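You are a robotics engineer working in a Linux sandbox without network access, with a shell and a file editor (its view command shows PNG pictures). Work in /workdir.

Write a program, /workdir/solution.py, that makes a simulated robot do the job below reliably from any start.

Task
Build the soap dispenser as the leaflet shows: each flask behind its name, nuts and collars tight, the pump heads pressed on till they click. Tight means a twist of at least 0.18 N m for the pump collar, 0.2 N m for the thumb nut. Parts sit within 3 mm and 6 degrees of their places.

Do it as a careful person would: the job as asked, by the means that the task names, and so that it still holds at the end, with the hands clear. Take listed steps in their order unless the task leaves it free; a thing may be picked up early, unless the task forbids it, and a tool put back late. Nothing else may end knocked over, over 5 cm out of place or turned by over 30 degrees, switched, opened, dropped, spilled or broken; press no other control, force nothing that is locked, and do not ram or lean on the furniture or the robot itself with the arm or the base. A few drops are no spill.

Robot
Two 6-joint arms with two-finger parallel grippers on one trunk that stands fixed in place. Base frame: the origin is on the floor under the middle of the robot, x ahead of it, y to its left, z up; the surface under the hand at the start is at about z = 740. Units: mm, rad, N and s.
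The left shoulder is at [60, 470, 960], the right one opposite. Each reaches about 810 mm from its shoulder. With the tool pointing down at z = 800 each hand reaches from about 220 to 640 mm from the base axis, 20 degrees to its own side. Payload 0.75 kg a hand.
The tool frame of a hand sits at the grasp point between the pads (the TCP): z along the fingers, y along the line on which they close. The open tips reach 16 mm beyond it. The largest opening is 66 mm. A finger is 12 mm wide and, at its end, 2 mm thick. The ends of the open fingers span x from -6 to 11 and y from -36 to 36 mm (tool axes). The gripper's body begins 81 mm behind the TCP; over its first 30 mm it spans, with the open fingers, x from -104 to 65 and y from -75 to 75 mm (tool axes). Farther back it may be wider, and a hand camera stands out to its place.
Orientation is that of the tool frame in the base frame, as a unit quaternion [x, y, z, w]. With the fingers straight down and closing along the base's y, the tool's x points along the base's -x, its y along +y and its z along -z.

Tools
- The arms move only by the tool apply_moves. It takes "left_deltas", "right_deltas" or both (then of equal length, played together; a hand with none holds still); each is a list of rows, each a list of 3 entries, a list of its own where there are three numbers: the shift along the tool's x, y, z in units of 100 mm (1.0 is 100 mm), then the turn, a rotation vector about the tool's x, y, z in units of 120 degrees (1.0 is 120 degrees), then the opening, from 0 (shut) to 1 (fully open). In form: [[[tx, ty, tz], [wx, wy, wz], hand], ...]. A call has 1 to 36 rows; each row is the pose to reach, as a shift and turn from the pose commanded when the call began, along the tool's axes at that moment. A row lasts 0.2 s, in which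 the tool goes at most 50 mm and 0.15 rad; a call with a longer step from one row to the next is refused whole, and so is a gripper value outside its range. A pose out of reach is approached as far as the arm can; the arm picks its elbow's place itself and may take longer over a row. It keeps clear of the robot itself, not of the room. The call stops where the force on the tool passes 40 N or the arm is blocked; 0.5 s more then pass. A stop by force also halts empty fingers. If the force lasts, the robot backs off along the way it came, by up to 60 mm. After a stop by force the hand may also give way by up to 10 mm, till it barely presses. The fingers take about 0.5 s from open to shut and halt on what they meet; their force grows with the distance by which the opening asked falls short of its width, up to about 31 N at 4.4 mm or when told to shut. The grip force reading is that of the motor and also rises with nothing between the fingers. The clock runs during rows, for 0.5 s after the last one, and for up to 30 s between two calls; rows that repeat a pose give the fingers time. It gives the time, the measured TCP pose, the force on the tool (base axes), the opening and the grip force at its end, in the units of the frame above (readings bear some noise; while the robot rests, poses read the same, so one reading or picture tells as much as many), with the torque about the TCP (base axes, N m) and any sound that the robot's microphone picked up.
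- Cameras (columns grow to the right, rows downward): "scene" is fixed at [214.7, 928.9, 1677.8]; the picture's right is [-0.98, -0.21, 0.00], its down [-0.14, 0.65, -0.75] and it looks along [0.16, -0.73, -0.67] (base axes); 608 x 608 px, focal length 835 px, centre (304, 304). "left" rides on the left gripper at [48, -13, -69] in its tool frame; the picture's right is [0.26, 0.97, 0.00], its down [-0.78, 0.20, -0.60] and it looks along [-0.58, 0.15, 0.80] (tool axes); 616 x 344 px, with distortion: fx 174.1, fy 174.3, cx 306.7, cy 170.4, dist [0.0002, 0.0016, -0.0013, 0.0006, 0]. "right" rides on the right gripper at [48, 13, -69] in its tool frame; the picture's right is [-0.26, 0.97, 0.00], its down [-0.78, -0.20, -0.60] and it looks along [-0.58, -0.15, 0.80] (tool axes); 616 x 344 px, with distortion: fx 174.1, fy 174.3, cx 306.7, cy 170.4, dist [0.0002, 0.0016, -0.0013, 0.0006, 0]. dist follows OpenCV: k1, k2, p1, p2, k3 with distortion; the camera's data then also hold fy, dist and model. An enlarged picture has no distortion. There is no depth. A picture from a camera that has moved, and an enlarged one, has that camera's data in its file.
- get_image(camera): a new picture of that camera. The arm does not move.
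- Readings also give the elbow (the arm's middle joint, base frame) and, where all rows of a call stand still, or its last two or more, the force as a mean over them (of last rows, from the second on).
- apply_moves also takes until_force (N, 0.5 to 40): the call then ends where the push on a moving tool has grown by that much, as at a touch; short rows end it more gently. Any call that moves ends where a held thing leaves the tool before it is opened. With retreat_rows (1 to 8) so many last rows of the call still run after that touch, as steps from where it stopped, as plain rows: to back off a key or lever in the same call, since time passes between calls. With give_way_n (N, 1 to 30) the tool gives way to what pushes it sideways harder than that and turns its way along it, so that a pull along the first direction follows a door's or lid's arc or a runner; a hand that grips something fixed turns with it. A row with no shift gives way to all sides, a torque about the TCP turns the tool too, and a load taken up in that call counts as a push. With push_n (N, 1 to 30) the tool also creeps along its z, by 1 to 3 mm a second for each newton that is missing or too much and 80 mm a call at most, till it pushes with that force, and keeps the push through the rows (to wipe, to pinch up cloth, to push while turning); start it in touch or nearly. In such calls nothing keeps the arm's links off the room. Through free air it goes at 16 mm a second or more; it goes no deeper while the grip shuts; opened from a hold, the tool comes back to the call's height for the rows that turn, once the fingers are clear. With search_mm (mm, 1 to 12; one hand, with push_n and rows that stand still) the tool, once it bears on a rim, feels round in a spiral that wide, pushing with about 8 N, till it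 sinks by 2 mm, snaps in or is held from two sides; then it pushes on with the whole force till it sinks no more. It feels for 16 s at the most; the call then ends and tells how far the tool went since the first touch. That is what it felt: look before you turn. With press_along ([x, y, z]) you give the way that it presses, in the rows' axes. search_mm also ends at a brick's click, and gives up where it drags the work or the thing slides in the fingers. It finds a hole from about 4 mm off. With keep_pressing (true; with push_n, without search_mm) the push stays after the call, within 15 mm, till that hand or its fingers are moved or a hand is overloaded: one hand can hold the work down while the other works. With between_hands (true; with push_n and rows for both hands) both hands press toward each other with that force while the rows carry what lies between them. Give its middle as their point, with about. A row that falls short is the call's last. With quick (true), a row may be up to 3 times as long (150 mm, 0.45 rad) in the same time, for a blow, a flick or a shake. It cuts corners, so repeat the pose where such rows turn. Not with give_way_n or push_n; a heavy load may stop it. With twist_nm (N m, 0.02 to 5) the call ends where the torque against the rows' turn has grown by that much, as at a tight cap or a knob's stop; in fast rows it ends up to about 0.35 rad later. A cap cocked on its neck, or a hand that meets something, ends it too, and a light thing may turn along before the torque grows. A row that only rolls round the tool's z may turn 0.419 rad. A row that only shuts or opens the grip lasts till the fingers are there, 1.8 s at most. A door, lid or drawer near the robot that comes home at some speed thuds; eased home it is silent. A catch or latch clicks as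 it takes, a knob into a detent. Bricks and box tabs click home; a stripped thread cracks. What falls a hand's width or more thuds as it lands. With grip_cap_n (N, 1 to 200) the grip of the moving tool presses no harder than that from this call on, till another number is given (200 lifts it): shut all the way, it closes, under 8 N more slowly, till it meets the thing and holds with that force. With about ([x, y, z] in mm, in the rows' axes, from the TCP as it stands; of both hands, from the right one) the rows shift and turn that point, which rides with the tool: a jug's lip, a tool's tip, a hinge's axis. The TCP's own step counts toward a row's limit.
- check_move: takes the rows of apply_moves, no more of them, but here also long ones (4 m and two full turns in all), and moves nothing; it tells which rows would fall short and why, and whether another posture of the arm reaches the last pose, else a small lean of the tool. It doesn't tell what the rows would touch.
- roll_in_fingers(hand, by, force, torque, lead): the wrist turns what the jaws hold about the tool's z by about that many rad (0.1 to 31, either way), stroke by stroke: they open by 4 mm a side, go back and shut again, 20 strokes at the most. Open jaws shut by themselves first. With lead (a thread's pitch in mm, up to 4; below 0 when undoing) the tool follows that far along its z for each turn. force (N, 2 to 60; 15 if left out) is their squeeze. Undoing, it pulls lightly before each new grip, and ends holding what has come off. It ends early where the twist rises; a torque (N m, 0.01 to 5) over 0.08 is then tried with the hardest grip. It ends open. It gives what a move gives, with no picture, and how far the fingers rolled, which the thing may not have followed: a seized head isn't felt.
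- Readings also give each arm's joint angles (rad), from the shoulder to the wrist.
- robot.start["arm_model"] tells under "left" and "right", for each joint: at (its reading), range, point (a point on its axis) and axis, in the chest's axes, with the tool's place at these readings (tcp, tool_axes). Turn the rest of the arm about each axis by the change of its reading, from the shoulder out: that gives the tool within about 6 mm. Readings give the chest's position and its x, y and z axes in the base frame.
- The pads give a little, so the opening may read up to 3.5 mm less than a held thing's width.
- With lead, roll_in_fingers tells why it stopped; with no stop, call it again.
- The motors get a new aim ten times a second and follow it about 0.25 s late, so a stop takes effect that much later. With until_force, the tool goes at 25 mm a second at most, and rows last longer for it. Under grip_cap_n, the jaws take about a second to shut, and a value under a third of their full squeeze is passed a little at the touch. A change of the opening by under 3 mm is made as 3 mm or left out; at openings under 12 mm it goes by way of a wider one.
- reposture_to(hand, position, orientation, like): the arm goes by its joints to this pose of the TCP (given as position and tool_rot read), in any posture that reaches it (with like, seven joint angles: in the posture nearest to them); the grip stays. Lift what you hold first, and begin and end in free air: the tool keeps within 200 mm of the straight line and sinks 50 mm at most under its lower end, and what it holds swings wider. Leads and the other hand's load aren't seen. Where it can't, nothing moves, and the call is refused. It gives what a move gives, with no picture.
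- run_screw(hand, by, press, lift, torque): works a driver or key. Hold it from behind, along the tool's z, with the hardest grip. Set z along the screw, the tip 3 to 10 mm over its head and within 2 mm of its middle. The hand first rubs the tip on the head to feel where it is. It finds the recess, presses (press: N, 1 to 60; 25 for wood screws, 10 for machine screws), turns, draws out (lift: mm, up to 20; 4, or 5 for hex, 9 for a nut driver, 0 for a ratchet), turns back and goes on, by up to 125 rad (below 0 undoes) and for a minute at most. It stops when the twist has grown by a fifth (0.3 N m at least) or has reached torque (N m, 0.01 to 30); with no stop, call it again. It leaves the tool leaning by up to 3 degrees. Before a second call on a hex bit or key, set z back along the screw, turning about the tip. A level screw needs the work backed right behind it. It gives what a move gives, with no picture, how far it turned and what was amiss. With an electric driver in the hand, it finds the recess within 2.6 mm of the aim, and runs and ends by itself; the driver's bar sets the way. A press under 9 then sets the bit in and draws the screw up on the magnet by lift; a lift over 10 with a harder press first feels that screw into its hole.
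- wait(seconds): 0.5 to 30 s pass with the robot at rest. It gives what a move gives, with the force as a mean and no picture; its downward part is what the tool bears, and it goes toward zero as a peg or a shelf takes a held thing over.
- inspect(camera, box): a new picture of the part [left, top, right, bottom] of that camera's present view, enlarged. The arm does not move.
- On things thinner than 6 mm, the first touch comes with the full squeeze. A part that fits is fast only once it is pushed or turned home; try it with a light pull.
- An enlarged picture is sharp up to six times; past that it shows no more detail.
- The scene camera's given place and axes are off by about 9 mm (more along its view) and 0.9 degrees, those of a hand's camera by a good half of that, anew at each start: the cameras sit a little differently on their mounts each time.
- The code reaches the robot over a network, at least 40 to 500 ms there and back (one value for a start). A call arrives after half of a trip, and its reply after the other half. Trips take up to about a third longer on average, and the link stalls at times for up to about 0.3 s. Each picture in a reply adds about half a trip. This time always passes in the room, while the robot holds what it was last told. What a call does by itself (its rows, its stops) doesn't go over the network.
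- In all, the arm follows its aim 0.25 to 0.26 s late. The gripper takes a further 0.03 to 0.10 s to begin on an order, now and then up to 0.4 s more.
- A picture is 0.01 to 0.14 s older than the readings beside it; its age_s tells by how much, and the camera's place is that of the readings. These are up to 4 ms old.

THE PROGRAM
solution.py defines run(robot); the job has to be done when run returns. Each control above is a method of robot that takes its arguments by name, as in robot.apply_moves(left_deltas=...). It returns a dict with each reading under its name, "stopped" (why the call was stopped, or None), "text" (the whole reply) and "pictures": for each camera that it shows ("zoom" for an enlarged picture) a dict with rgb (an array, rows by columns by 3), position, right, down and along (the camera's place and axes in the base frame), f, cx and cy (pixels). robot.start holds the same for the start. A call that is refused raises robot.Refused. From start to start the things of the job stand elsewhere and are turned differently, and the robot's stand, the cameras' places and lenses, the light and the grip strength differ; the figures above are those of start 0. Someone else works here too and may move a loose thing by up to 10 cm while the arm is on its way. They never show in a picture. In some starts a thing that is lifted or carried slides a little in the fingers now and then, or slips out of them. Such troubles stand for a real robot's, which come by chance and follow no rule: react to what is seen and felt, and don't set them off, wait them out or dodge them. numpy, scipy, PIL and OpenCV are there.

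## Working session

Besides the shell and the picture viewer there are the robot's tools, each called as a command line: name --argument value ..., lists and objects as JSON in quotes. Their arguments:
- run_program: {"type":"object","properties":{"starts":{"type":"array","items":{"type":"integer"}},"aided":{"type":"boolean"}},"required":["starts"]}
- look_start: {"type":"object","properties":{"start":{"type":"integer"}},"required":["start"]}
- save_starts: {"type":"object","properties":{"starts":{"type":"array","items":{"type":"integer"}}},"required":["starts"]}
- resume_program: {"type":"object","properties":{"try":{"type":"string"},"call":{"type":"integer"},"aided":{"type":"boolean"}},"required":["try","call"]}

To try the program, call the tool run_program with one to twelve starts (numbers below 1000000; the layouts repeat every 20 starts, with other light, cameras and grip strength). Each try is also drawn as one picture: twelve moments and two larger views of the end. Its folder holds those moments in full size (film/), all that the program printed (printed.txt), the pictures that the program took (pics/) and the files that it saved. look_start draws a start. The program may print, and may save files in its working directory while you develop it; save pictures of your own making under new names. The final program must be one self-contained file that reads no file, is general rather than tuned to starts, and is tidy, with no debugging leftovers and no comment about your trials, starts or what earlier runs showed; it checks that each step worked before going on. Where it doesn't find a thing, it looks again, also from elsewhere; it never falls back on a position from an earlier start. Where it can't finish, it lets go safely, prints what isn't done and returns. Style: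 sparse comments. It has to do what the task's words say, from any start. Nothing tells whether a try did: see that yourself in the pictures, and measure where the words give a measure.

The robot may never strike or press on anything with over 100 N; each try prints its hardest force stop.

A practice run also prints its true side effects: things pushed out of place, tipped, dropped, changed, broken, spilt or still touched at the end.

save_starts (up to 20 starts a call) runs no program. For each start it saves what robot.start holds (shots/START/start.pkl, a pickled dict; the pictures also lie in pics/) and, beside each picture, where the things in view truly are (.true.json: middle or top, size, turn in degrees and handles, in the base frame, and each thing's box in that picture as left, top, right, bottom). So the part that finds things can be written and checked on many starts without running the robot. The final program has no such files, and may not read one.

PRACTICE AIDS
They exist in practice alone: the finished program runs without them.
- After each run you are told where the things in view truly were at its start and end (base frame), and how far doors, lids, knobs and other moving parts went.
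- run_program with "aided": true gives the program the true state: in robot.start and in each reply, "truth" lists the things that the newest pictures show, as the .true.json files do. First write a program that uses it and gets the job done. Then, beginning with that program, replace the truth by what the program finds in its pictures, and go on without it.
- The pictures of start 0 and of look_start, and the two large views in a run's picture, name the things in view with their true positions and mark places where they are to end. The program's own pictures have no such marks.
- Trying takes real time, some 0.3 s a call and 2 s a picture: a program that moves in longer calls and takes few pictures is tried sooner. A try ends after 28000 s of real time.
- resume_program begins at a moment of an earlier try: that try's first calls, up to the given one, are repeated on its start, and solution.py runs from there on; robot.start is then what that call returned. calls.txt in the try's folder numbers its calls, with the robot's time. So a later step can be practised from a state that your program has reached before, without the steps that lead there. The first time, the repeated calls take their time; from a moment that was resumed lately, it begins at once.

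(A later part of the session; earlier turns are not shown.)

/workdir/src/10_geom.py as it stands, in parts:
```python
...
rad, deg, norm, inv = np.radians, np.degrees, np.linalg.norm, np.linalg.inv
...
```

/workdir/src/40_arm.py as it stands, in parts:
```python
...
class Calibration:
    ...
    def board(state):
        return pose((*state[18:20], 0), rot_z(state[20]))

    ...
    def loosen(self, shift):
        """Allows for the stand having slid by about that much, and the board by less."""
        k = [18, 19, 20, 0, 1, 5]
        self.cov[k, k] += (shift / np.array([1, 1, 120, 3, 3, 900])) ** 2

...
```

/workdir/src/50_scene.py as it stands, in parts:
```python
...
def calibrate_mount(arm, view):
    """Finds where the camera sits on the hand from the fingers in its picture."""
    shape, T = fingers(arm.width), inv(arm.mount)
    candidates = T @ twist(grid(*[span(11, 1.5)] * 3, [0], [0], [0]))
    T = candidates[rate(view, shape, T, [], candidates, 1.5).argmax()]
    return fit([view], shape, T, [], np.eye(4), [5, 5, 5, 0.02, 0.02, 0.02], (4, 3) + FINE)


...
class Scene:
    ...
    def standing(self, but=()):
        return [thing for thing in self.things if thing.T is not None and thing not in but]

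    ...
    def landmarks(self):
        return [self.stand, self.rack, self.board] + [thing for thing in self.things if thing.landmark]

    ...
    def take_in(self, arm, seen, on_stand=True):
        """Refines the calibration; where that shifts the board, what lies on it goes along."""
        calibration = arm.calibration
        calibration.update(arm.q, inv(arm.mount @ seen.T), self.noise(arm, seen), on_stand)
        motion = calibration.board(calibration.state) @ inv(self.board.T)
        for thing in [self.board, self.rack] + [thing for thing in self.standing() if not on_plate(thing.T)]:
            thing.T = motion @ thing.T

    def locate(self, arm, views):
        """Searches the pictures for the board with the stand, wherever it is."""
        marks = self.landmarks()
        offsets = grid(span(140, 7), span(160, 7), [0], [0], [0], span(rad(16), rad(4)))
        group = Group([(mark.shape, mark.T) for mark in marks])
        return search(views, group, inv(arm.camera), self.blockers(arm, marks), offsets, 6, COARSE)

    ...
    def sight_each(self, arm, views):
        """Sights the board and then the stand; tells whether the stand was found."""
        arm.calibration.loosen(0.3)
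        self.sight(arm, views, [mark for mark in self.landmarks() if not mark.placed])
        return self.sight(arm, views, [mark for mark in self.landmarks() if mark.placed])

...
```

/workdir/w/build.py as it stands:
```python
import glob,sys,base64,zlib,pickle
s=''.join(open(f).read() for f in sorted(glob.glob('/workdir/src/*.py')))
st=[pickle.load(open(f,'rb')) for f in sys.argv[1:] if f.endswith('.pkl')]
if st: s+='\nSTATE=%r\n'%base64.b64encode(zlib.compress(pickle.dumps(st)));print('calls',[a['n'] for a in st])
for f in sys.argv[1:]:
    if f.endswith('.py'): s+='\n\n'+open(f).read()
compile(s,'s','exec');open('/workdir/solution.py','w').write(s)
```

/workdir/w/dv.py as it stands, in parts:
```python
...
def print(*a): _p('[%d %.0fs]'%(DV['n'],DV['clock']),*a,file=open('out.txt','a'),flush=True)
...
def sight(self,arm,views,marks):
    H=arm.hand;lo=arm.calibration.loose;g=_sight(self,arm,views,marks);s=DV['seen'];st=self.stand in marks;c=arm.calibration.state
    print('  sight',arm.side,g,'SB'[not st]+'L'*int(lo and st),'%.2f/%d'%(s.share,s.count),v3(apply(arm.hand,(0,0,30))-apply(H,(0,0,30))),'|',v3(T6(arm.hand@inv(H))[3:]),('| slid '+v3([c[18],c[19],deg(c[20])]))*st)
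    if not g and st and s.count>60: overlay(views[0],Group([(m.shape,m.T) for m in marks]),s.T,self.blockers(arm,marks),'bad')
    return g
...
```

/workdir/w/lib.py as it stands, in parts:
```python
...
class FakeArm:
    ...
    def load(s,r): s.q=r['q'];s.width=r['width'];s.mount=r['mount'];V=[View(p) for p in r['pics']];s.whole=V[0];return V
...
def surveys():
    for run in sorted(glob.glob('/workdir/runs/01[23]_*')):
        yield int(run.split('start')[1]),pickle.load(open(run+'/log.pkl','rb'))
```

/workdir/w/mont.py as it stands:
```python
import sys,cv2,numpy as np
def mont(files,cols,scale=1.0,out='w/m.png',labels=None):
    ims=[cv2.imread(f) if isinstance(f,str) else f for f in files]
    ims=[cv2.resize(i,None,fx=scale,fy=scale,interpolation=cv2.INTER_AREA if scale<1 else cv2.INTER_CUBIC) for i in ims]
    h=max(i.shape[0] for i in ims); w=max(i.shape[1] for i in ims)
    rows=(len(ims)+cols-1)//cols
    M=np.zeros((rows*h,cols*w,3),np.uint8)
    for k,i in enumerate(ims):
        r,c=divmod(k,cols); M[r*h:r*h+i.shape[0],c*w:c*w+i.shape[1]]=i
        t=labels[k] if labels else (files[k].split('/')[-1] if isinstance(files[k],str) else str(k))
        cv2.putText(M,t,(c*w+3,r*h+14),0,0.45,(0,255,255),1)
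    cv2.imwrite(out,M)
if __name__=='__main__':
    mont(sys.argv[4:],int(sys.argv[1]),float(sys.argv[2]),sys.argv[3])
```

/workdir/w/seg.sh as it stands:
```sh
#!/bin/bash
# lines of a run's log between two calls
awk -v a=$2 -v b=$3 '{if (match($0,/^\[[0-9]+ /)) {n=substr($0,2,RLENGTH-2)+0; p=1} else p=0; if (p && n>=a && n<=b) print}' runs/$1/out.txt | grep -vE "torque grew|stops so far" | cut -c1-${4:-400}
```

```bash
cd /workdir && cat > /tmp/t1.py <<'EOF'
exec(open('/workdir/w/lib.py').read())
n=0
for start,log in surveys():
    n+=1
    if n>2: break
    print(start,[(r['side'][0],len(r['pics'])) for r in log])
    for side in('right','left'):
        S=Scene();A=FakeArm(side);first=True;k=0
        for r in log:
            if r['side']!=side: continue
            V=A.load(r);k+=1
            if first:
                m=calibrate_mount(A,V[0]);mount=inv(m.T)
            A.mount=mount;t0=time.time()
            if first:
                seen=S.locate(A,V);S.take_in(A,seen);first=False;print('locate',seen.share,seen.count);continue
            H=A.hand
            g=S.sight(A,V,S.landmarks()) if k<4 else S.sight_each(A,V)
            print(side,g,(A.hand-H)[:3,3],A.calibration.state[18:]*[1,1,57],'%.1fs'%(time.time()-t0))
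        # pretend stand belief is off
        for off in ([6,-5,.02],[-18,10,-.05]):
            st,cov=A.calibration.state.copy(),A.calibration.cov.copy();H=A.hand
            A.calibration.state[18:]+=off;A.calibration.loosen(3);t0=time.time()
            S.board.T=S.rack.T=A.calibration.board(A.calibration.state)
            for t in S.standing(): t.T=S.board.T@t.origin
            g=S.sight_each(A,V);print(' slid',off,g,(A.hand-H)[:3,3],A.calibration.state[18:]*[1,1,57],'%.1fs'%(time.time()-t0))
EOF
python3 /tmp/t1.py 2>&1 | cut -c1-160
```

```text
21 [('l', 2), ('l', 2), ('l', 2), ('l', 2), ('l', 2), ('l', 2), ('r', 2), ('r', 2), ('r', 2), ('r', 2), ('r', 2), ('r', 2)]
locate 0.8491686460807601 1430
right True [ 0.34 -1.25 -0.34] [0. 0. 0.] 0.1s
right True [-0.04 -1.04 -0.75] [0. 0. 0.] 0.1s
right True [-1.09 -0.79  0.31] [ 0.01 -0.01  0.05] 0.4s
right True [ 0.58 -0.15 -0.52] [0.04 0.09 0.04] 0.4s
right True [1.57 0.51 0.96] [0.11 0.11 0.02] 0.3s
 slid [6, -5, 0.02] True [ 0.63 -0.2   0.01] [ 0.55  0.04 -0.03] 0.2s
 slid [-18, 10, -0.05] True [-0.22  0.14 -0.  ] [-1.3   1.16 -0.05] 0.4s
locate 0.8566710700132101 1297
left True [-0.87  4.87  0.98] [0. 0. 0.] 0.4s
left True [1.4  0.73 0.76] [0. 0. 0.] 0.1s
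left True [-1.86 -0.48 -0.04] [ 0.01  0.01 -0.01] 0.4s
left False [-0.16  0.82  0.58] [ 0.01  0.01 -0.01] 0.3s
left True [1.48 0.83 0.46] [ 0.09  0.09 -0.17] 0.1s
 slid [6, -5, 0.02] True [ 0.24 -0.11  0.06] [ 0.5  -0.08 -0.18] 0.3s
 slid [-18, 10, -0.05] True [0.05 0.26 0.06] [-1.54  1.1  -0.2 ] 0.4s
23 [('l', 2), ('l', 2), ('l', 2), ('l', 2), ('l', 2), ('l', 2), ('r', 2), ('r', 2), ('r', 2), ('r', 2), ('r', 2), ('r', 2)]
locate 0.8289205702647657 1221
right True [-3.41  1.74 -3.06] [0. 0. 0.] 0.4s
right True [ 0.96 -0.64  0.96] [0. 0. 0.] 0.1s
right True [-1.25  0.43 -0.39] [ 0.02 -0.02  0.07] 0.4s
right False [ 1.5  -0.48  2.44] [ 0.02 -0.01  0.08] 0.3s
right True [0.36 0.72 0.25] [-0.   -0.13 -0.03] 0.3s
 slid [6, -5, 0.02] True [ 0.01 -0.31 -0.1 ] [ 0.3  -0.5  -0.09] 0.2s
 slid [-18, 10, -0.05] True [-0.46  0.24 -0.11] [-1.75  0.55 -0.08] 0.4s
locate 0.8986666666666666 1348
left True [-1.72  5.63  0.83] [0. 0. 0.] 0.4s
left True [ 0.81  0.6  -0.1 ] [0. 0. 0.] 0.1s
left True [-0.65 -0.29  0.66] [-0.03  0.   -0.03] 0.1s
left True [0.96 2.04 0.7 ] [-0.02 -0.05 -0.03] 0.3s
left True [ 1.63 -0.69  0.76] [ 0.12 -0.11 -0.04] 0.3s
 slid [6, -5, 0.02] True [ 0.06 -0.4  -0.09] [ 0.53 -0.4   0.02] 0.2s
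 slid [-18, 10, -0.05] True [-0.03  0.21 -0.04] [-1.52  0.74  0.  ] 0.4s
```

```bash
cd /workdir && python3 w/build.py w/dv.py && rm -rf src_021 && cp -r src src_021
```

```text
(no output)
```

run_program --starts '[52,53,54,55,56,57,58,59,60,61,62,63]'

```text
start 52: the program ran to its end; ended at 1668 s after 1172 calls; force stops 0; side effects: none; picture: runs/021_start52/film.png
truly, at the start (base frame, mm): shampoo flask middle [450.0, 159.0, 809.0], turned -99.0 degrees; pump insert middle [517.0, -236.0, 821.0], turned -94.0 degrees; body wash flask middle [544.0, 203.0, 809.0], turned -93.0 degrees; pump insert middle [513.0, -291.0, 821.0], turned -94.0 degrees; lotion flask middle [474.0, 262.0, 809.0], turned 102.0 degrees; pump insert middle [509.0, -346.0, 821.0], turned -94.0 degrees; locking yoke middle [291.0, -30.0, 766.0], turned -94.0 degrees; drip tray middle [348.0, 207.0, 761.0], turned -94.0 degrees; pump collar middle [433.0, -220.0, 760.0], turned -94.0 degrees; pump head middle [352.0, -215.0, 763.0], turned -94.0 degrees; pump collar middle [428.0, -283.0, 760.0], turned -94.0 degrees; pump head middle [348.0, -277.0, 763.0], turned -94.0 degrees; pump collar middle [424.0, -346.0, 760.0], turned -94.0 degrees; pump head middle [343.0, -340.0, 763.0], turned -94.0 degrees; thumb nut middle [277.0, -229.0, 758.0], turned -94.0 degrees; thumb nut middle [272.0, -299.0, 758.0], turned -94.0 degrees
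truly, at the end (base frame, mm): shampoo flask middle [500.0, 16.0, 821.0], turned -4.0 degrees; pump insert middle [497.0, -44.0, 843.0], turned -109.0 degrees; body wash flask middle [497.0, -44.0, 821.0], turned -96.0 degrees; pump insert middle [492.0, -103.0, 843.0], turned 38.0 degrees; lotion flask middle [493.0, -104.0, 821.0], turned 175.0 degrees; pump insert middle [500.0, 17.0, 843.0], turned 40.0 degrees; locking yoke middle [498.0, -44.0, 857.0], turned -94.0 degrees; drip tray middle [440.0, -40.0, 776.0], turned -93.0 degrees; pump collar middle [493.0, -104.0, 875.0], turned -32.0 degrees; pump head middle [487.0, -44.0, 909.0], turned -87.0 degrees; pump collar middle [497.0, -44.0, 875.0], turned -8.0 degrees; pump head middle [349.0, -277.0, 763.0], turned -94.0 degrees; pump collar middle [500.0, 16.0, 875.0], turned 26.0 degrees; pump head middle [344.0, -340.0, 763.0], turned -94.0 degrees; thumb nut middle [504.0, 66.0, 866.0], turned 138.0 degrees; thumb nut middle [489.0, -154.0, 866.0], turned 65.0 degrees

start 53: the program ran to its end; ended at 1805 s after 1386 calls; force stops 0; side effects: none; picture: runs/021_start53/film.png
truly, at the start (base frame, mm): shampoo flask middle [487.0, 230.0, 809.0], turned -149.0 degrees; pump insert middle [554.0, -188.0, 821.0], turned -97.0 degrees; body wash flask middle [599.0, 250.0, 809.0], turned -96.0 degrees; pump insert middle [548.0, -243.0, 821.0], turned -97.0 degrees; lotion flask middle [514.0, 300.0, 809.0], turned -90.0 degrees; pump insert middle [542.0, -297.0, 821.0], turned -97.0 degrees; locking yoke middle [337.0, 28.0, 766.0], turned -97.0 degrees; drip tray middle [373.0, 275.0, 761.0], turned 82.0 degrees; pump collar middle [471.0, -169.0, 760.0], turned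 -97.0 degrees; pump head middle [391.0, -159.0, 763.0], turned -97.0 degrees; pump collar middle [464.0, -231.0, 760.0], turned -97.0 degrees; pump head middle [403.0, -230.0, 763.0], turned -114.0 degrees; pump collar middle [441.0, -294.0, 760.0], turned -106.0 degrees; pump head middle [376.0, -285.0, 763.0], turned -97.0 degrees; thumb nut middle [315.0, -171.0, 758.0], turned -97.0 degrees; thumb nut middle [322.0, -250.0, 758.0], turned 89.0 degrees
truly, at the end (base frame, mm): shampoo flask middle [549.0, 64.0, 821.0], turned 84.0 degrees; pump insert middle [543.0, 5.0, 843.0], turned -28.0 degrees; body wash flask middle [544.0, 5.0, 821.0], turned 174.0 degrees; pump insert middle [536.0, -55.0, 843.0], turned -110.0 degrees; lotion flask middle [537.0, -55.0, 821.0], turned 173.0 degrees; pump insert middle [549.0, 64.0, 843.0], turned -154.0 degrees; locking yoke middle [543.0, 4.0, 857.0], turned -97.0 degrees; drip tray middle [484.0, 12.0, 773.0], turned 83.0 degrees; pump collar middle [544.0, 5.0, 875.0], turned -74.0 degrees; pump head middle [533.0, 6.0, 909.0], turned -97.0 degrees; pump collar middle [537.0, -55.0, 875.0], turned -37.0 degrees; pump head middle [526.0, -53.0, 909.0], turned -97.0 degrees; pump collar middle [549.0, 64.0, 875.0], turned 179.0 degrees; pump head middle [539.0, 65.0, 909.0], turned -96.0 degrees; thumb nut middle [555.0, 114.0, 866.0], turned -81.0 degrees; thumb nut middle [531.0, -105.0, 866.0], turned -113.0 degrees

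start 54: the program ran to its end; ended at 2049 s after 1315 calls; force stops 0; side effects: none; picture: runs/021_start54/film.png
truly, at the start (base frame, mm): shampoo flask middle [435.0, 222.0, 809.0], turned -88.0 degrees; pump insert middle [574.0, -154.0, 821.0], turned -83.0 degrees; body wash flask middle [505.0, 272.0, 809.0], turned -39.0 degrees; pump insert middle [580.0, -209.0, 821.0], turned -83.0 degrees; lotion flask middle [425.0, 312.0, 809.0], turned -76.0 degrees; pump insert middle [586.0, -264.0, 821.0], turned -83.0 degrees; locking yoke middle [314.0, 7.0, 766.0], turned -83.0 degrees; drip tray middle [326.0, 250.0, 761.0], turned -83.0 degrees; pump collar middle [488.0, -154.0, 760.0], turned -83.0 degrees; pump head middle [408.0, -163.0, 763.0], turned -83.0 degrees; pump collar middle [495.0, -217.0, 760.0], turned -83.0 degrees; pump head middle [433.0, -208.0, 763.0], turned 78.0 degrees; pump collar middle [503.0, -279.0, 760.0], turned -83.0 degrees; pump head middle [422.0, -288.0, 763.0], turned -83.0 degrees; thumb nut middle [336.0, -192.0, 758.0], turned -83.0 degrees; thumb nut middle [344.0, -261.0, 758.0], turned -83.0 degrees
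truly, at the end (base frame, mm): shampoo flask middle [512.0, 89.0, 821.0], turned 96.0 degrees; pump insert middle [526.0, -29.0, 843.0], turned -83.0 degrees; body wash flask middle [519.0, 30.0, 821.0], turned -175.0 degrees; pump insert middle [520.0, 30.0, 843.0], turned -126.0 degrees; lotion flask middle [526.0, -29.0, 821.0], turned 96.0 degrees; pump insert middle [512.0, 89.0, 843.0], turned -132.0 degrees; locking yoke middle [519.0, 30.0, 857.0], turned -84.0 degrees; drip tray middle [461.0, 22.0, 773.0], turned -84.0 degrees; pump collar middle [512.0, 89.0, 875.0], turned 135.0 degrees; pump head middle [502.0, 88.0, 909.0], turned -84.0 degrees; pump collar middle [526.0, -29.0, 875.0], turned -15.0 degrees; pump head middle [509.0, 29.0, 909.0], turned -82.0 degrees; pump collar middle [519.0, 30.0, 875.0], turned -162.0 degrees; pump head middle [516.0, -30.0, 909.0], turned -85.0 degrees; thumb nut middle [506.0, 139.0, 866.0], turned -139.0 degrees; thumb nut middle [531.0, -79.0, 866.0], turned 83.0 degrees

start 55: the program ran to its end; ended at 1869 s after 1306 calls; force stops 0; side effects: none; picture: runs/021_start55/film.png
truly, at the start (base frame, mm): shampoo flask middle [486.0, 207.0, 809.0], turned -91.0 degrees; pump insert middle [531.0, -170.0, 821.0], turned -96.0 degrees; body wash flask middle [573.0, 268.0, 809.0], turned -95.0 degrees; pump insert middle [525.0, -225.0, 821.0], turned -96.0 degrees; lotion flask middle [488.0, 317.0, 809.0], turned -89.0 degrees; pump insert middle [519.0, -279.0, 821.0], turned -96.0 degrees; locking yoke middle [313.0, 45.0, 766.0], turned -96.0 degrees; drip tray middle [329.0, 273.0, 761.0], turned 76.0 degrees; pump collar middle [453.0, -167.0, 760.0], turned -98.0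 degrees; pump head middle [367.0, -142.0, 763.0], turned -96.0 degrees; pump collar middle [440.0, -214.0, 760.0], turned -96.0 degrees; pump head middle [360.0, -205.0, 763.0], turned -96.0 degrees; pump collar middle [423.0, -290.0, 760.0], turned -177.0 degrees; pump head middle [353.0, -267.0, 763.0], turned -96.0 degrees; thumb nut middle [291.0, -154.0, 758.0], turned -96.0 degrees; thumb nut middle [283.0, -224.0, 758.0], turned -96.0 degrees
truly, at the end (base frame, mm): shampoo flask middle [526.0, 81.0, 821.0], turned 174.0 degrees; pump insert middle [519.0, 23.0, 843.0], turned 4.0 degrees; body wash flask middle [519.0, 22.0, 821.0], turned -97.0 degrees; pump insert middle [513.0, -37.0, 843.0], turned -107.0 degrees; lotion flask middle [513.0, -37.0, 821.0], turned -7.0 degrees; pump insert middle [526.0, 82.0, 843.0], turned -138.0 degrees; locking yoke middle [518.0, 22.0, 857.0], turned -96.0 degrees; drip tray middle [460.0, 30.0, 773.0], turned 84.0 degrees; pump collar middle [526.0, 81.0, 875.0], turned 123.0 degrees; pump head middle [508.0, 24.0, 909.0], turned -97.0 degrees; pump collar middle [513.0, -37.0, 875.0], turned -1.0 degrees; pump head middle [503.0, -36.0, 909.0], turned -94.0 degrees; pump collar middle [519.0, 22.0, 875.0], turned -55.0 degrees; pump head middle [515.0, 83.0, 909.0], turned -97.0 degrees; thumb nut middle [531.0, 132.0, 866.0], turned -72.0 degrees; thumb nut middle [507.0, -87.0, 866.0], turned 109.0 degrees

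start 56: the program ran to its end; ended at 1636 s after 1471 calls; force stops 0; side effects: none; picture: runs/021_start56/film.png
truly, at the start (base frame, mm): shampoo flask middle [444.0, 199.0, 809.0], turned 55.0 degrees; pump insert middle [528.0, -177.0, 821.0], turned -89.0 degrees; body wash flask middle [514.0, 263.0, 809.0], turned -88.0 degrees; pump insert middle [529.0, -232.0, 821.0], turned -89.0 degrees; lotion flask middle [423.0, 301.0, 809.0], turned -82.0 degrees; pump insert middle [530.0, -287.0, 821.0], turned -89.0 degrees; locking yoke middle [284.0, 8.0, 766.0], turned -89.0 degrees; drip tray middle [319.0, 249.0, 761.0], turned -89.0 degrees; pump collar middle [442.0, -169.0, 760.0], turned -89.0 degrees; pump head middle [362.0, -170.0, 763.0], turned -89.0 degrees; pump collar middle [441.0, -248.0, 760.0], turned -177.0 degrees; pump head middle [363.0, -233.0, 763.0], turned -89.0 degrees; pump collar middle [445.0, -295.0, 760.0], turned -89.0 degrees; pump head middle [364.0, -296.0, 763.0], turned -89.0 degrees; thumb nut middle [288.0, -192.0, 758.0], turned -89.0 degrees; thumb nut middle [289.0, -262.0, 758.0], turned -89.0 degrees
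truly, at the end (base frame, mm): shampoo flask middle [489.0, 72.0, 821.0], turned -90.0 degrees; pump insert middle [490.0, 12.0, 843.0], turned 3.0 degrees; body wash flask middle [490.0, 12.0, 821.0], turned -90.0 degrees; pump insert middle [492.0, -47.0, 843.0], turned -57.0 degrees; lotion flask middle [492.0, -47.0, 821.0], turned 92.0 degrees; pump insert middle [490.0, 72.0, 843.0], turned -149.0 degrees; locking yoke middle [490.0, 11.0, 857.0], turned -89.0 degrees; drip tray middle [432.0, 11.0, 773.0], turned 91.0 degrees; pump collar middle [490.0, 12.0, 875.0], turned -31.0 degrees; pump head middle [362.0, -171.0, 763.0], turned -89.0 degrees; pump collar middle [528.0, -269.0, 760.0], turned -174.0 degrees; pump head middle [364.0, -234.0, 763.0], turned -89.0 degrees; pump collar middle [489.0, 72.0, 875.0], turned 28.0 degrees; pump head middle [365.0, -297.0, 763.0], turned -89.0 degrees; thumb nut middle [488.0, 122.0, 866.0], turned -134.0 degrees; thumb nut middle [492.0, -98.0, 866.0], turned 107.0 degrees

start 57: the program ran to its end; ended at 1271 s after 1178 calls; force stops 0; side effects: none; picture: runs/021_start57/film.png
truly, at the start (base frame, mm): shampoo flask middle [491.0, 218.0, 809.0], turned -93.0 degrees; pump insert middle [598.0, -169.0, 821.0], turned -88.0 degrees; body wash flask middle [580.0, 271.0, 809.0], turned -87.0 degrees; pump insert middle [600.0, -224.0, 821.0], turned -88.0 degrees; lotion flask middle [489.0, 308.0, 809.0], turned -81.0 degrees; pump insert middle [602.0, -279.0, 821.0], turned -88.0 degrees; locking yoke middle [353.0, 14.0, 766.0], turned -88.0 degrees; drip tray middle [414.0, 195.0, 761.0], turned 89.0 degrees; pump collar middle [513.0, -161.0, 760.0], turned -88.0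 degrees; pump head middle [446.0, -161.0, 763.0], turned -34.0 degrees; pump collar middle [515.0, -224.0, 760.0], turned -88.0 degrees; pump head middle [434.0, -227.0, 763.0], turned -88.0 degrees; pump collar middle [517.0, -287.0, 760.0], turned -88.0 degrees; pump head middle [436.0, -290.0, 763.0], turned -88.0 degrees; thumb nut middle [359.0, -186.0, 758.0], turned -88.0 degrees; thumb nut middle [370.0, -275.0, 758.0], turned 167.0 degrees
truly, at the end (base frame, mm): shampoo flask middle [553.0, 81.0, 821.0], turned 2.0 degrees; pump insert middle [600.0, -169.0, 821.0], turned -99.0 degrees; body wash flask middle [556.0, 21.0, 821.0], turned -88.0 degrees; pump insert middle [552.0, 82.0, 843.0], turned 11.0 degrees; lotion flask middle [558.0, -39.0, 821.0], turned 2.0 degrees; pump insert middle [603.0, -278.0, 821.0], turned -76.0 degrees; locking yoke middle [555.0, 20.0, 857.0], turned -87.0 degrees; drip tray middle [497.0, 20.0, 773.0], turned -87.0 degrees; pump collar middle [514.0, -161.0, 760.0], turned -88.0 degrees; pump head middle [447.0, -161.0, 763.0], turned -34.0 degrees; pump collar middle [516.0, -224.0, 760.0], turned -88.0 degrees; pump head middle [436.0, -227.0, 763.0], turned -88.0 degrees; pump collar middle [518.0, -287.0, 760.0], turned -88.0 degrees; pump head middle [437.0, -290.0, 763.0], turned -88.0 degrees; thumb nut middle [550.0, 131.0, 866.0], turned -112.0 degrees; thumb nut middle [560.0, -89.0, 866.0], turned 2.0 degrees

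start 58: the program ran to its end; ended at 1373 s after 1181 calls; force stops 0; side effects: none; picture: runs/021_start58/film.png
truly, at the start (base frame, mm): shampoo flask middle [484.0, 257.0, 809.0], turned -100.0 degrees; pump insert middle [545.0, -139.0, 821.0], turned -95.0 degrees; body wash flask middle [588.0, 289.0, 809.0], turned 172.0 degrees; pump insert middle [540.0, -194.0, 821.0], turned -95.0 degrees; lotion flask middle [507.0, 331.0, 809.0], turned 13.0 degrees; pump insert middle [536.0, -249.0, 821.0], turned -95.0 degrees; locking yoke middle [322.0, 70.0, 766.0], turned -95.0 degrees; drip tray middle [413.0, 240.0, 761.0], turned -93.0 degrees; pump collar middle [461.0, -122.0, 760.0], turned -95.0 degrees; pump head middle [381.0, -115.0, 763.0], turned -95.0 degrees; pump collar middle [456.0, -185.0, 760.0], turned -95.0 degrees; pump head middle [375.0, -178.0, 763.0], turned -95.0 degrees; pump collar middle [450.0, -248.0, 760.0], turned -95.0 degrees; pump head middle [397.0, -242.0, 763.0], turned 7.0 degrees; thumb nut middle [305.0, -129.0, 758.0], turned -95.0 degrees; thumb nut middle [305.0, -210.0, 758.0], turned 101.0 degrees
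truly, at the end (base frame, mm): shampoo flask middle [533.0, 113.0, 821.0], turned -6.0 degrees; pump insert middle [546.0, -139.0, 821.0], turned -95.0 degrees; body wash flask middle [529.0, 53.0, 821.0], turned 175.0 degrees; pump insert middle [533.0, 114.0, 843.0], turned -16.0 degrees; lotion flask middle [524.0, -8.0, 821.0], turned 85.0 degrees; pump insert middle [528.0, 53.0, 843.0], turned 9.0 degrees; locking yoke middle [528.0, 52.0, 857.0], turned 86.0 degrees; drip tray middle [470.0, 58.0, 773.0], turned 86.0 degrees; pump collar middle [462.0, -122.0, 760.0], turned -95.0 degrees; pump head middle [382.0, -115.0, 763.0], turned -95.0 degrees; pump collar middle [457.0, -185.0, 760.0], turned -95.0 degrees; pump head middle [376.0, -178.0, 763.0], turned -95.0 degrees; pump collar middle [451.0, -248.0, 760.0], turned -95.0 degrees; pump head middle [398.0, -242.0, 763.0], turned 7.0 degrees; thumb nut middle [537.0, 163.0, 866.0], turned -74.0 degrees; thumb nut middle [519.0, -57.0, 866.0], turned -123.0 degrees

start 59: the program ran to its end; ended at 2107 s after 1658 calls; force stops 1, the hardest at 40 N; side effects: none; picture: runs/021_start59/film.png
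truly, at the start (base frame, mm): shampoo flask middle [501.0, 321.0, 809.0], turned -92.0 degrees; pump insert middle [614.0, -64.0, 821.0], turned -87.0 degrees; body wash flask middle [588.0, 375.0, 809.0], turned -86.0 degrees; pump insert middle [617.0, -119.0, 821.0], turned -87.0 degrees; lotion flask middle [496.0, 411.0, 809.0], turned -80.0 degrees; pump insert middle [620.0, -174.0, 821.0], turned -87.0 degrees; locking yoke middle [365.0, 114.0, 766.0], turned -87.0 degrees; drip tray middle [358.0, 356.0, 761.0], turned 77.0 degrees; pump collar middle [529.0, -58.0, 760.0], turned -87.0 degrees; pump head middle [448.0, -62.0, 763.0], turned -87.0 degrees; pump collar middle [532.0, -121.0, 760.0], turned -87.0 degrees; pump head middle [451.0, -125.0, 763.0], turned -87.0 degrees; pump collar middle [535.0, -184.0, 760.0], turned -87.0 degrees; pump head middle [449.0, -188.0, 763.0], turned 70.0 degrees; thumb nut middle [375.0, -86.0, 758.0], turned -87.0 degrees; thumb nut middle [378.0, -156.0, 758.0], turned -87.0 degrees
truly, at the end (base frame, mm): shampoo flask middle [568.0, 183.0, 821.0], turned 4.0 degrees; pump insert middle [571.0, 123.0, 843.0], turned -40.0 degrees; body wash flask middle [571.0, 122.0, 821.0], turned -88.0 degrees; pump insert middle [573.0, 63.0, 843.0], turned -126.0 degrees; lotion flask middle [574.0, 63.0, 821.0], turned 2.0 degrees; pump insert middle [569.0, 182.0, 843.0], turned -99.0 degrees; locking yoke middle [571.0, 123.0, 857.0], turned 93.0 degrees; drip tray middle [511.0, 122.0, 773.0], turned -87.0 degrees; pump collar middle [571.0, 122.0, 875.0], turned -158.0 degrees; pump head middle [561.0, 123.0, 909.0], turned -88.0 degrees; pump collar middle [574.0, 63.0, 875.0], turned -107.0 degrees;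 pump head middle [563.0, 62.0, 909.0], turned -87.0 degrees; pump collar middle [568.0, 183.0, 875.0], turned -86.0 degrees; pump head middle [558.0, 182.0, 909.0], turned -87.0 degrees; thumb nut middle [566.0, 233.0, 866.0], turned -35.0 degrees; thumb nut middle [575.0, 13.0, 866.0], turned 36.0 degrees

start 60: the program ran to its end; ended at 1810 s after 1188 calls; force stops 0; side effects: none; picture: runs/021_start60/film.png
truly, at the start (base frame, mm): shampoo flask middle [415.0, 245.0, 809.0], turned -93.0 degrees; pump insert middle [525.0, -141.0, 821.0], turned -88.0 degrees; body wash flask middle [503.0, 299.0, 809.0], turned -87.0 degrees; pump insert middle [527.0, -196.0, 821.0], turned -88.0 degrees; lotion flask middle [400.0, 317.0, 809.0], turned -16.0 degrees; pump insert middle [529.0, -251.0, 821.0], turned -88.0 degrees; locking yoke middle [278.0, 40.0, 766.0], turned -88.0 degrees; drip tray middle [309.0, 281.0, 761.0], turned -88.0 degrees; pump collar middle [440.0, -134.0, 760.0], turned -88.0 degrees; pump head middle [359.0, -137.0, 763.0], turned -88.0 degrees; pump collar middle [442.0, -197.0, 760.0], turned -88.0 degrees; pump head middle [361.0, -200.0, 763.0], turned -88.0 degrees; pump collar middle [444.0, -260.0, 760.0], turned -88.0 degrees; pump head middle [364.0, -263.0, 763.0], turned -88.0 degrees; thumb nut middle [286.0, -160.0, 758.0], turned -88.0 degrees; thumb nut middle [288.0, -230.0, 758.0], turned -88.0 degrees
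truly, at the end (base frame, mm): shampoo flask middle [483.0, 108.0, 821.0], turned 91.0 degrees; pump insert middle [482.0, 108.0, 843.0], turned -12.0 degrees; body wash flask middle [485.0, 48.0, 821.0], turned -89.0 degrees; pump insert middle [486.0, 47.0, 843.0], turned 6.0 degrees; lotion flask middle [488.0, -12.0, 821.0], turned 91.0 degrees; pump insert middle [487.0, -12.0, 843.0], turned 8.0 degrees; locking yoke middle [485.0, 47.0, 857.0], turned 93.0 degrees; drip tray middle [426.0, 46.0, 773.0], turned -87.0 degrees; pump collar middle [483.0, 108.0, 875.0], turned 4.0 degrees; pump head middle [475.0, 47.0, 909.0], turned -88.0 degrees; pump collar middle [485.0, 48.0, 875.0], turned 4.0 degrees; pump head middle [472.0, 108.0, 909.0], turned -88.0 degrees; pump collar middle [488.0, -12.0, 875.0], turned -18.0 degrees; pump head middle [476.0, -13.0, 909.0], turned -87.0 degrees; thumb nut middle [489.0, -62.0, 866.0], turned 40.0 degrees

start 61: the program ran to its end; ended at 2310 s after 1413 calls; force stops 0; side effects: none; picture: runs/021_start61/film.png
truly, at the start (base frame, mm): shampoo flask middle [497.0, 306.0, 809.0], turned -96.0 degrees; pump insert middle [584.0, -85.0, 821.0], turned -91.0 degrees; body wash flask middle [588.0, 355.0, 809.0], turned -90.0 degrees; pump insert middle [583.0, -140.0, 821.0], turned -91.0 degrees; lotion flask middle [499.0, 396.0, 809.0], turned -84.0 degrees; pump insert middle [582.0, -195.0, 821.0], turned -91.0 degrees; locking yoke middle [348.0, 109.0, 766.0], turned -91.0 degrees; drip tray middle [365.0, 331.0, 761.0], turned 44.0 degrees; pump collar middle [499.0, -74.0, 760.0], turned -91.0 degrees; pump head middle [419.0, -72.0, 763.0], turned -91.0 degrees;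 pump collar middle [498.0, -137.0, 760.0], turned -91.0 degrees; pump head middle [417.0, -135.0, 763.0], turned -91.0 degrees; pump collar middle [497.0, -200.0, 760.0], turned -91.0 degrees; pump head middle [416.0, -198.0, 763.0], turned -91.0 degrees; thumb nut middle [324.0, -86.0, 758.0], turned -178.0 degrees; thumb nut middle [342.0, -160.0, 758.0], turned -91.0 degrees
truly, at the end (base frame, mm): shampoo flask middle [557.0, 165.0, 821.0], turned -2.0 degrees; pump insert middle [553.0, 46.0, 843.0], turned -108.0 degrees; body wash flask middle [556.0, 105.0, 821.0], turned -92.0 degrees; pump insert middle [557.0, 165.0, 843.0], turned -126.0 degrees; lotion flask middle [554.0, 46.0, 821.0], turned -2.0 degrees; pump insert middle [556.0, 105.0, 843.0], turned -7.0 degrees; locking yoke middle [556.0, 105.0, 857.0], turned 89.0 degrees; drip tray middle [496.0, 107.0, 773.0], turned 89.0 degrees; pump collar middle [556.0, 105.0, 875.0], turned -161.0 degrees; pump head middle [545.0, 106.0, 909.0], turned -92.0 degrees; pump collar middle [554.0, 46.0, 875.0], turned -23.0 degrees; pump head middle [543.0, 46.0, 909.0], turned -90.0 degrees; pump collar middle [557.0, 165.0, 875.0], turned -123.0 degrees; pump head middle [546.0, 165.0, 909.0], turned -91.0 degrees; thumb nut middle [557.0, 216.0, 866.0], turned -134.0 degrees; thumb nut middle [553.0, -4.0, 866.0], turned 113.0 degrees

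start 62: the program ran to its end; ended at 2326 s after 1396 calls; force stops 0; side effects: none; picture: runs/021_start62/film.png
truly, at the start (base frame, mm): shampoo flask middle [496.0, 226.0, 809.0], turned -97.0 degrees; pump insert middle [574.0, -168.0, 821.0], turned -92.0 degrees; body wash flask middle [588.0, 272.0, 809.0], turned -91.0 degrees; pump insert middle [572.0, -223.0, 821.0], turned -92.0 degrees; lotion flask middle [500.0, 316.0, 809.0], turned -85.0 degrees; pump insert middle [569.0, -278.0, 821.0], turned -92.0 degrees; locking yoke middle [342.0, 32.0, 766.0], turned -92.0 degrees; drip tray middle [393.0, 270.0, 761.0], turned -92.0 degrees; pump collar middle [489.0, -154.0, 760.0], turned -92.0 degrees; pump head middle [409.0, -151.0, 763.0], turned -92.0 degrees; pump collar middle [487.0, -217.0, 760.0], turned -92.0 degrees; pump head middle [406.0, -214.0, 763.0], turned -92.0 degrees; pump collar middle [472.0, -277.0, 760.0], turned -13.0 degrees; pump head middle [403.0, -277.0, 763.0], turned -92.0 degrees; thumb nut middle [334.0, -167.0, 758.0], turned -92.0 degrees; thumb nut middle [333.0, -256.0, 758.0], turned 45.0 degrees
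truly, at the end (base frame, mm): shampoo flask middle [553.0, 83.0, 821.0], turned 176.0 degrees; pump insert middle [550.0, 23.0, 843.0], turned -13.0 degrees; body wash flask middle [550.0, 23.0, 821.0], turned 177.0 degrees; pump insert middle [547.0, -37.0, 843.0], turned -10.0 degrees; lotion flask middle [547.0, -36.0, 821.0], turned 176.0 degrees; pump insert middle [553.0, 83.0, 843.0], turned -141.0 degrees; locking yoke middle [550.0, 23.0, 857.0], turned -92.0 degrees; drip tray middle [491.0, 27.0, 773.0], turned -92.0 degrees; pump collar middle [550.0, 23.0, 875.0], turned -71.0 degrees; pump head middle [542.0, 84.0, 909.0], turned -93.0 degrees; pump collar middle [553.0, 83.0, 875.0], turned -132.0 degrees; pump head middle [539.0, 24.0, 909.0], turned -94.0 degrees; pump collar middle [547.0, -36.0, 875.0], turned 55.0 degrees; pump head middle [536.0, -36.0, 909.0], turned -93.0 degrees; thumb nut middle [555.0, 133.0, 866.0], turned -62.0 degrees; thumb nut middle [545.0, -86.0, 866.0], turned -169.0 degrees

start 63: the program ran to its end; ended at 1610 s after 1246 calls; force stops 0; side effects: none; picture: runs/021_start63/film.png
truly, at the start (base frame, mm): shampoo flask middle [492.0, 290.0, 809.0], turned -54.0 degrees; pump insert middle [571.0, -89.0, 821.0], turned -89.0 degrees; body wash flask middle [562.0, 351.0, 809.0], turned -88.0 degrees; pump insert middle [572.0, -144.0, 821.0], turned -89.0 degrees; lotion flask middle [465.0, 371.0, 809.0], turned 136.0 degrees; pump insert middle [572.0, -199.0, 821.0], turned -89.0 degrees; locking yoke middle [329.0, 98.0, 766.0], turned -89.0 degrees; drip tray middle [328.0, 323.0, 761.0], turned -53.0 degrees; pump collar middle [490.0, -68.0, 760.0], turned 23.0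 degrees; pump head middle [419.0, -80.0, 763.0], turned -62.0 degrees; pump collar middle [487.0, -143.0, 760.0], turned -89.0 degrees; pump head middle [429.0, -142.0, 763.0], turned -157.0 degrees; pump collar middle [487.0, -206.0, 760.0], turned -89.0 degrees; pump head middle [427.0, -218.0, 763.0], turned -26.0 degrees; thumb nut middle [339.0, -93.0, 758.0], turned 34.0 degrees; thumb nut middle [351.0, -167.0, 758.0], turned -175.0 degrees
truly, at the end (base frame, mm): shampoo flask middle [536.0, 160.0, 821.0], turned -180.0 degrees; pump insert middle [572.0, -89.0, 821.0], turned -89.0 degrees; body wash flask middle [537.0, 101.0, 821.0], turned -90.0 degrees; pump insert middle [536.0, 160.0, 843.0], turned -33.0 degrees; lotion flask middle [536.0, 41.0, 821.0], turned -1.0 degrees; pump insert middle [536.0, 101.0, 843.0], turned -19.0 degrees; locking yoke middle [536.0, 99.0, 857.0], turned 91.0 degrees; drip tray middle [477.0, 101.0, 773.0], turned 91.0 degrees; pump collar middle [491.0, -68.0, 760.0], turned 23.0 degrees; pump head middle [421.0, -80.0, 763.0], turned -62.0 degrees; pump collar middle [488.0, -143.0, 760.0], turned -89.0 degrees; pump head middle [431.0, -142.0, 763.0], turned -157.0 degrees; pump collar middle [488.0, -206.0, 760.0], turned -89.0 degrees; pump head middle [429.0, -218.0, 763.0], turned -26.0 degrees; thumb nut middle [535.0, 210.0, 866.0], turned 67.0 degrees; thumb nut middle [537.0, -10.0, 866.0], turned -36.0 degrees
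```

```bash
cd /workdir; for d in runs/021_start*; do echo "== $d"; grep -E "Trying again|STEP FAILED|Traceback|END|TEXT|sits -> False|feel [a-z]* False" $d/out.txt | grep -vE "heard: snap|torque grew|stops so far" | cut -c1-75 | awk '{k=$3" "$4" "$5; if(k==p){c++}else{if(c)print "   x"c+1; c=0; print}; p=k} END{if(c)print "   x"c+1}' | head -16; done
```

```text
== runs/021_start52
[244 279s]   feel yoke False |1.7 0.6 34.0 f2|1.0 -0.4 29.3 f2|0.4 -1.3 25.
[1169 1660s] STEP FAILED press_heads a spout does not point over the tray
[1172 1668s] END real 3286 moves 2968 pics 237
== runs/021_start53
[1386 1805s] END real 3695 moves 3339 pics 257
== runs/021_start54
[1200 1888s] sits -> False head -6.7 2.1 0.6 0.1 -0.2 1.6
[1315 2048s] END real 3745 moves 3352 pics 297
== runs/021_start55
[38 48s] Trying again: the tray is not where it was
[1306 1869s] END real 3643 moves 3262 pics 287
== runs/021_start56
[256 268s] sits -> False yoke 2.1 -0.8 9.6 -4.9 3.0 0.4
[878 1158s] Trying again: the collar is not where it was
[1048 1368s] Trying again: no collar was found
   x8
[1468 1630s] STEP FAILED screw_collars the collar did not go into its place
[1471 1636s] END real 3017 moves 2499 pics 393
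== runs/021_start57
[67 92s]   feel tray False |-1.2 3.1 9.7 f2|1.5 0.1 8.0 f2|1.8 -1.3 6.1 f1|
[608 852s]    TEXT stopped in row 4 (right hand): the held thing left the t
[608 852s] Trying again: the right arm was stopped: stopped in row 4 (right
[631 873s]    TEXT stopped in row 3 (right hand): the held thing left the t
[631 873s] Trying again: the right arm was stopped: stopped in row 3 (right
[747 963s] Trying again: no insert was found
   x8
[1175 1264s] STEP FAILED set_inserts the insert did not go into its place
[1178 1271s] END real 2353 moves 1790 pics 419
== runs/021_start58
[734 997s] Trying again: no insert was found
   x8
[1178 1365s] STEP FAILED set_inserts the insert did not go into its place
[1181 1373s] END real 2426 moves 1791 pics 492
== runs/021_start59
[264 270s] Trying again: the nut is not where it was
[285 300s]    TEXT stopped in row 5 (left hand): the held thing left the to
[285 300s] Trying again: the left arm was stopped: stopped in row 5 (left h
[699 941s]    TEXT stopped in row 4 (right hand): the force on the tool pas
[699 941s] Trying again: the right arm was stopped: stopped in row 4 (right
   x2
[1110 1404s] sits -> False collar -1.2 -6.0 0.3 0.0 -0.0 -0.0
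   x2
[1658 2107s] END real 4329 moves 3940 pics 277
== runs/021_start60
[1079 1683s] Trying again: the head is not where it was
[1188 1810s] END real 3592 moves 3243 pics 250
== runs/021_start61
[1413 2310s] END real 4437 moves 3995 pics 334
== runs/021_start62
[1396 2326s] END real 4352 moves 3873 pics 367
== runs/021_start63
[801 1200s] Trying again: no insert was found
   x8
[1243 1601s] STEP FAILED set_inserts the insert did not go into its place
[1246 1609s] END real 2724 moves 2080 pics 505
```

```bash
cd /workdir; for s in 58 63 57; do echo == $s; n=$(grep -m1 "no insert was found" runs/021_start$s/out.txt | sed 's/^\[\([0-9]*\).*/\1/'); w/seg.sh 021_start$s $((n-190)) $((n-40)) 125 | grep -E "put |survey|match insert .* 75[0-9]\.[0-9]$|sight right [A-Za-z]* B" | grep -B1 -E "put |survey|match" | grep -v "^--" | tail -22; done
```

```text
== 58
[627 906s]   sight right True B 0.83/316 1.5 0.7 0.3 | 0.2 -0.4 0.1 
[627 906s]   match insert 0.91/171 0.1 -0.3 -0.1 -0.1 0.0 0.0 @ 33.6 -300.0 755.6
[630 909s]   sight right True B 0.94/415 0.1 -0.3 -0.1 | 0.0 -0.1 -0.1 
[630 909s]   match insert 0.96/208 0.1 -0.5 -0.2 -0.1 0.1 -0.0 @ 33.7 -300.3 755.5
[673 951s]   sight right True B 1.00/51 -0.1 -0.2 -0.4 | -0.1 0.0 0.0 
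[673 951s] put insert -0.1 -60.5 777.9 ========
[673 951s] survey right (-20, -245, 790)
[676 955s]   sight right True B 0.95/444 -0.2 -0.0 -0.6 | 0.0 0.0 -0.0 
[678 955s]   match insert 0.37/94 -0.2 -0.9 -1.4 0.0 0.0 -0.0 @ -89.2 -293.1 752.0
[679 955s]   match insert 0.36/91 -0.4 -1.3 -1.2 0.0 0.0 0.0 @ -89.1 -248.1 752.0
[680 955s]   match insert 0.34/95 -0.5 1.2 -1.3 -0.0 0.0 -0.0 @ -88.9 -206.1 752.0
[681 955s]   match insert 0.25/59 2.0 0.0 0.2 0.0 0.1 0.0 @ -134.2 -283.9 752.0
[681 955s] survey right (-130, -240, 760)
[684 960s]   sight right True B 0.91/250 -0.7 0.9 0.1 | 0.2 0.1 -0.0 
[685 960s]   match insert 0.26/77 1.8 0.8 -0.2 -0.0 0.0 0.0 @ -109.9 -203.0 752.0
[686 960s]   match insert 0.22/55 -1.4 0.2 -0.0 0.0 -0.0 0.0 @ -155.2 -280.9 752.0
[687 960s]   match insert 0.30/87 1.6 1.3 0.2 -0.0 0.0 0.0 @ -122.0 -206.0 752.0
[688 960s]   match insert 0.28/78 -5.6 0.9 -0.7 -0.1 -0.1 -0.0 @ -25.9 -197.3 752.0
[688 960s] survey right (-150, -30, 760)
[691 966s]   sight right True B 0.78/289 -0.4 1.4 1.0 | 0.3 -0.1 -0.0 
[693 966s]   match insert 0.24/74 0.9 -0.8 -0.4 -0.0 0.0 -0.0 @ -118.5 -149.1 752.0
[694 966s]   match insert 0.43/49 1.7 0.1 0.5 -0.0 0.0 0.0 @ 23.8 132.3 752.0
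== 63
[688 1091s]   match insert 0.27/64 -1.8 -0.1 0.1 0.0 0.0 0.0 @ -130.3 -255.2 752.0
[689 1091s]   match insert 0.31/90 -1.1 -0.8 -1.7 0.0 0.0 0.0 @ -85.5 -195.1 752.0
[690 1091s]   match insert 0.38/95 7.5 -2.1 -0.9 0.1 0.1 -0.0 @ -97.2 -291.1 752.0
[693 1099s]   sight right True B 0.91/165 0.9 0.6 0.5 | 0.1 -0.1 0.1 
[693 1099s]   match insert 0.87/116 0.1 -0.5 0.0 -0.1 0.0 0.0 @ 34.6 -300.1 755.6
[696 1102s]   sight right True B 0.92/331 -0.4 -0.9 -0.7 | -0.0 0.0 -0.2 
[696 1102s]   match insert 0.93/194 -0.1 -0.2 0.0 -0.1 0.1 -0.0 @ 34.7 -300.5 755.6
[740 1149s]   sight right False B 0.50/1 0.0 0.0 0.0 | -0.0 0.0 0.0 
[740 1149s] put insert -1.0 -58.8 777.9 ========
[740 1149s] survey right (-20, -245, 790)
[743 1154s]   sight right True B 0.89/403 -1.7 -0.4 -1.2 | -0.1 0.4 -0.1 
[745 1154s]   match insert 0.30/85 -0.6 -0.2 -1.7 -0.0 0.0 0.0 @ -85.7 -195.0 752.0
[746 1154s]   match insert 0.37/93 -0.5 -1.5 -1.3 0.0 0.0 -0.0 @ -88.5 -291.0 752.0
[747 1154s]   match insert 0.31/71 -1.0 0.8 -0.0 -0.0 0.0 0.0 @ -130.6 -255.1 752.0
[748 1154s]   match insert 0.41/55 -1.2 -3.5 -0.3 0.0 -0.0 -0.0 @ 52.2 -143.8 752.0
[748 1154s] survey right (-130, -240, 760)
[751 1160s]   sight right True B 0.86/225 0.4 -0.2 0.3 | -0.1 -0.1 0.1 
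[754 1160s]   match insert 0.26/72 2.0 -1.3 -0.2 -0.0 0.0 0.0 @ -107.5 -287.8 752.0
[755 1160s]   match insert 0.30/82 1.6 0.0 0.2 0.1 -0.0 -0.0 @ -119.5 -287.8 752.0
[756 1160s]   match insert 0.33/96 -1.4 1.2 -0.3 -0.1 -0.1 0.0 @ -113.7 -194.8 752.0
[757 1160s]   match insert 0.35/96 3.0 1.5 0.6 -0.0 0.1 0.0 @ -119.6 -245.8 752.0
[757 1160s] survey right (-150, -30, 760)
== 57
[638 879s]   match insert 0.35/89 2.3 -0.4 -1.2 0.0 0.1 -0.0 @ -92.7 -248.4 752.0
[639 879s]   match insert 0.36/92 2.3 0.2 -1.2 0.0 0.0 -0.0 @ -93.6 -293.4 752.0
[640 879s]   match insert 0.35/97 2.3 -1.0 -1.1 0.0 0.1 0.0 @ -91.8 -203.4 752.0
[641 879s]   match insert 0.30/49 -3.0 -1.5 -0.2 -0.1 -0.0 0.0 @ 62.2 -305.6 752.0
[644 884s]   sight right True B 0.92/414 1.3 0.6 0.5 | -0.0 -0.2 0.3 
[644 884s]   match insert 0.93/172 -0.0 -0.1 -0.0 -0.0 0.1 0.0 @ 33.2 -247.4 755.6
[647 886s]   sight right True B 0.90/518 -0.4 -0.5 -1.3 | -0.1 0.2 -0.1 
[647 886s]   match insert 0.97/220 0.3 -0.6 0.0 -0.1 0.1 -0.0 @ 33.2 -247.5 755.6
[689 925s]   sight right True B 1.00/40 0.3 0.1 0.6 | 0.0 -0.1 -0.0 
[689 925s] put insert -0.3 -0.0 777.9 ========
[689 925s] survey right (-20, -245, 790)
[692 929s]   sight right True B 0.93/448 -0.1 0.1 0.2 | 0.1 0.0 -0.2 
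[694 929s]   match insert 0.37/93 -0.8 -0.6 -1.3 0.0 0.0 -0.0 @ -89.5 -291.4 752.0
[695 929s]   match insert 0.34/85 -0.7 1.5 -1.3 -0.0 0.0 0.0 @ -88.8 -249.4 752.0
[696 929s]   match insert 0.34/94 -0.7 0.9 -1.3 -0.0 0.0 -0.0 @ -88.2 -204.4 752.0
[697 929s]   match insert 0.36/100 3.4 0.8 0.0 -0.0 0.0 0.0 @ -97.2 -207.3 752.0
[697 929s] survey right (-130, -240, 760)
[700 933s]   sight right True B 0.89/243 -0.6 0.4 0.1 | 0.1 0.1 -0.1 
[701 933s]   match insert 0.25/74 1.2 -0.3 -0.4 -0.0 0.0 -0.0 @ -109.0 -201.4 752.0
[702 933s]   match insert 0.23/66 0.8 -1.5 -0.3 0.0 0.0 -0.0 @ -110.2 -288.4 752.0
[703 933s]   match insert 0.27/79 0.5 0.5 0.1 -0.0 0.0 0.0 @ -121.0 -204.2 752.0
[704 933s] survey right (-150, -30, 760)
```

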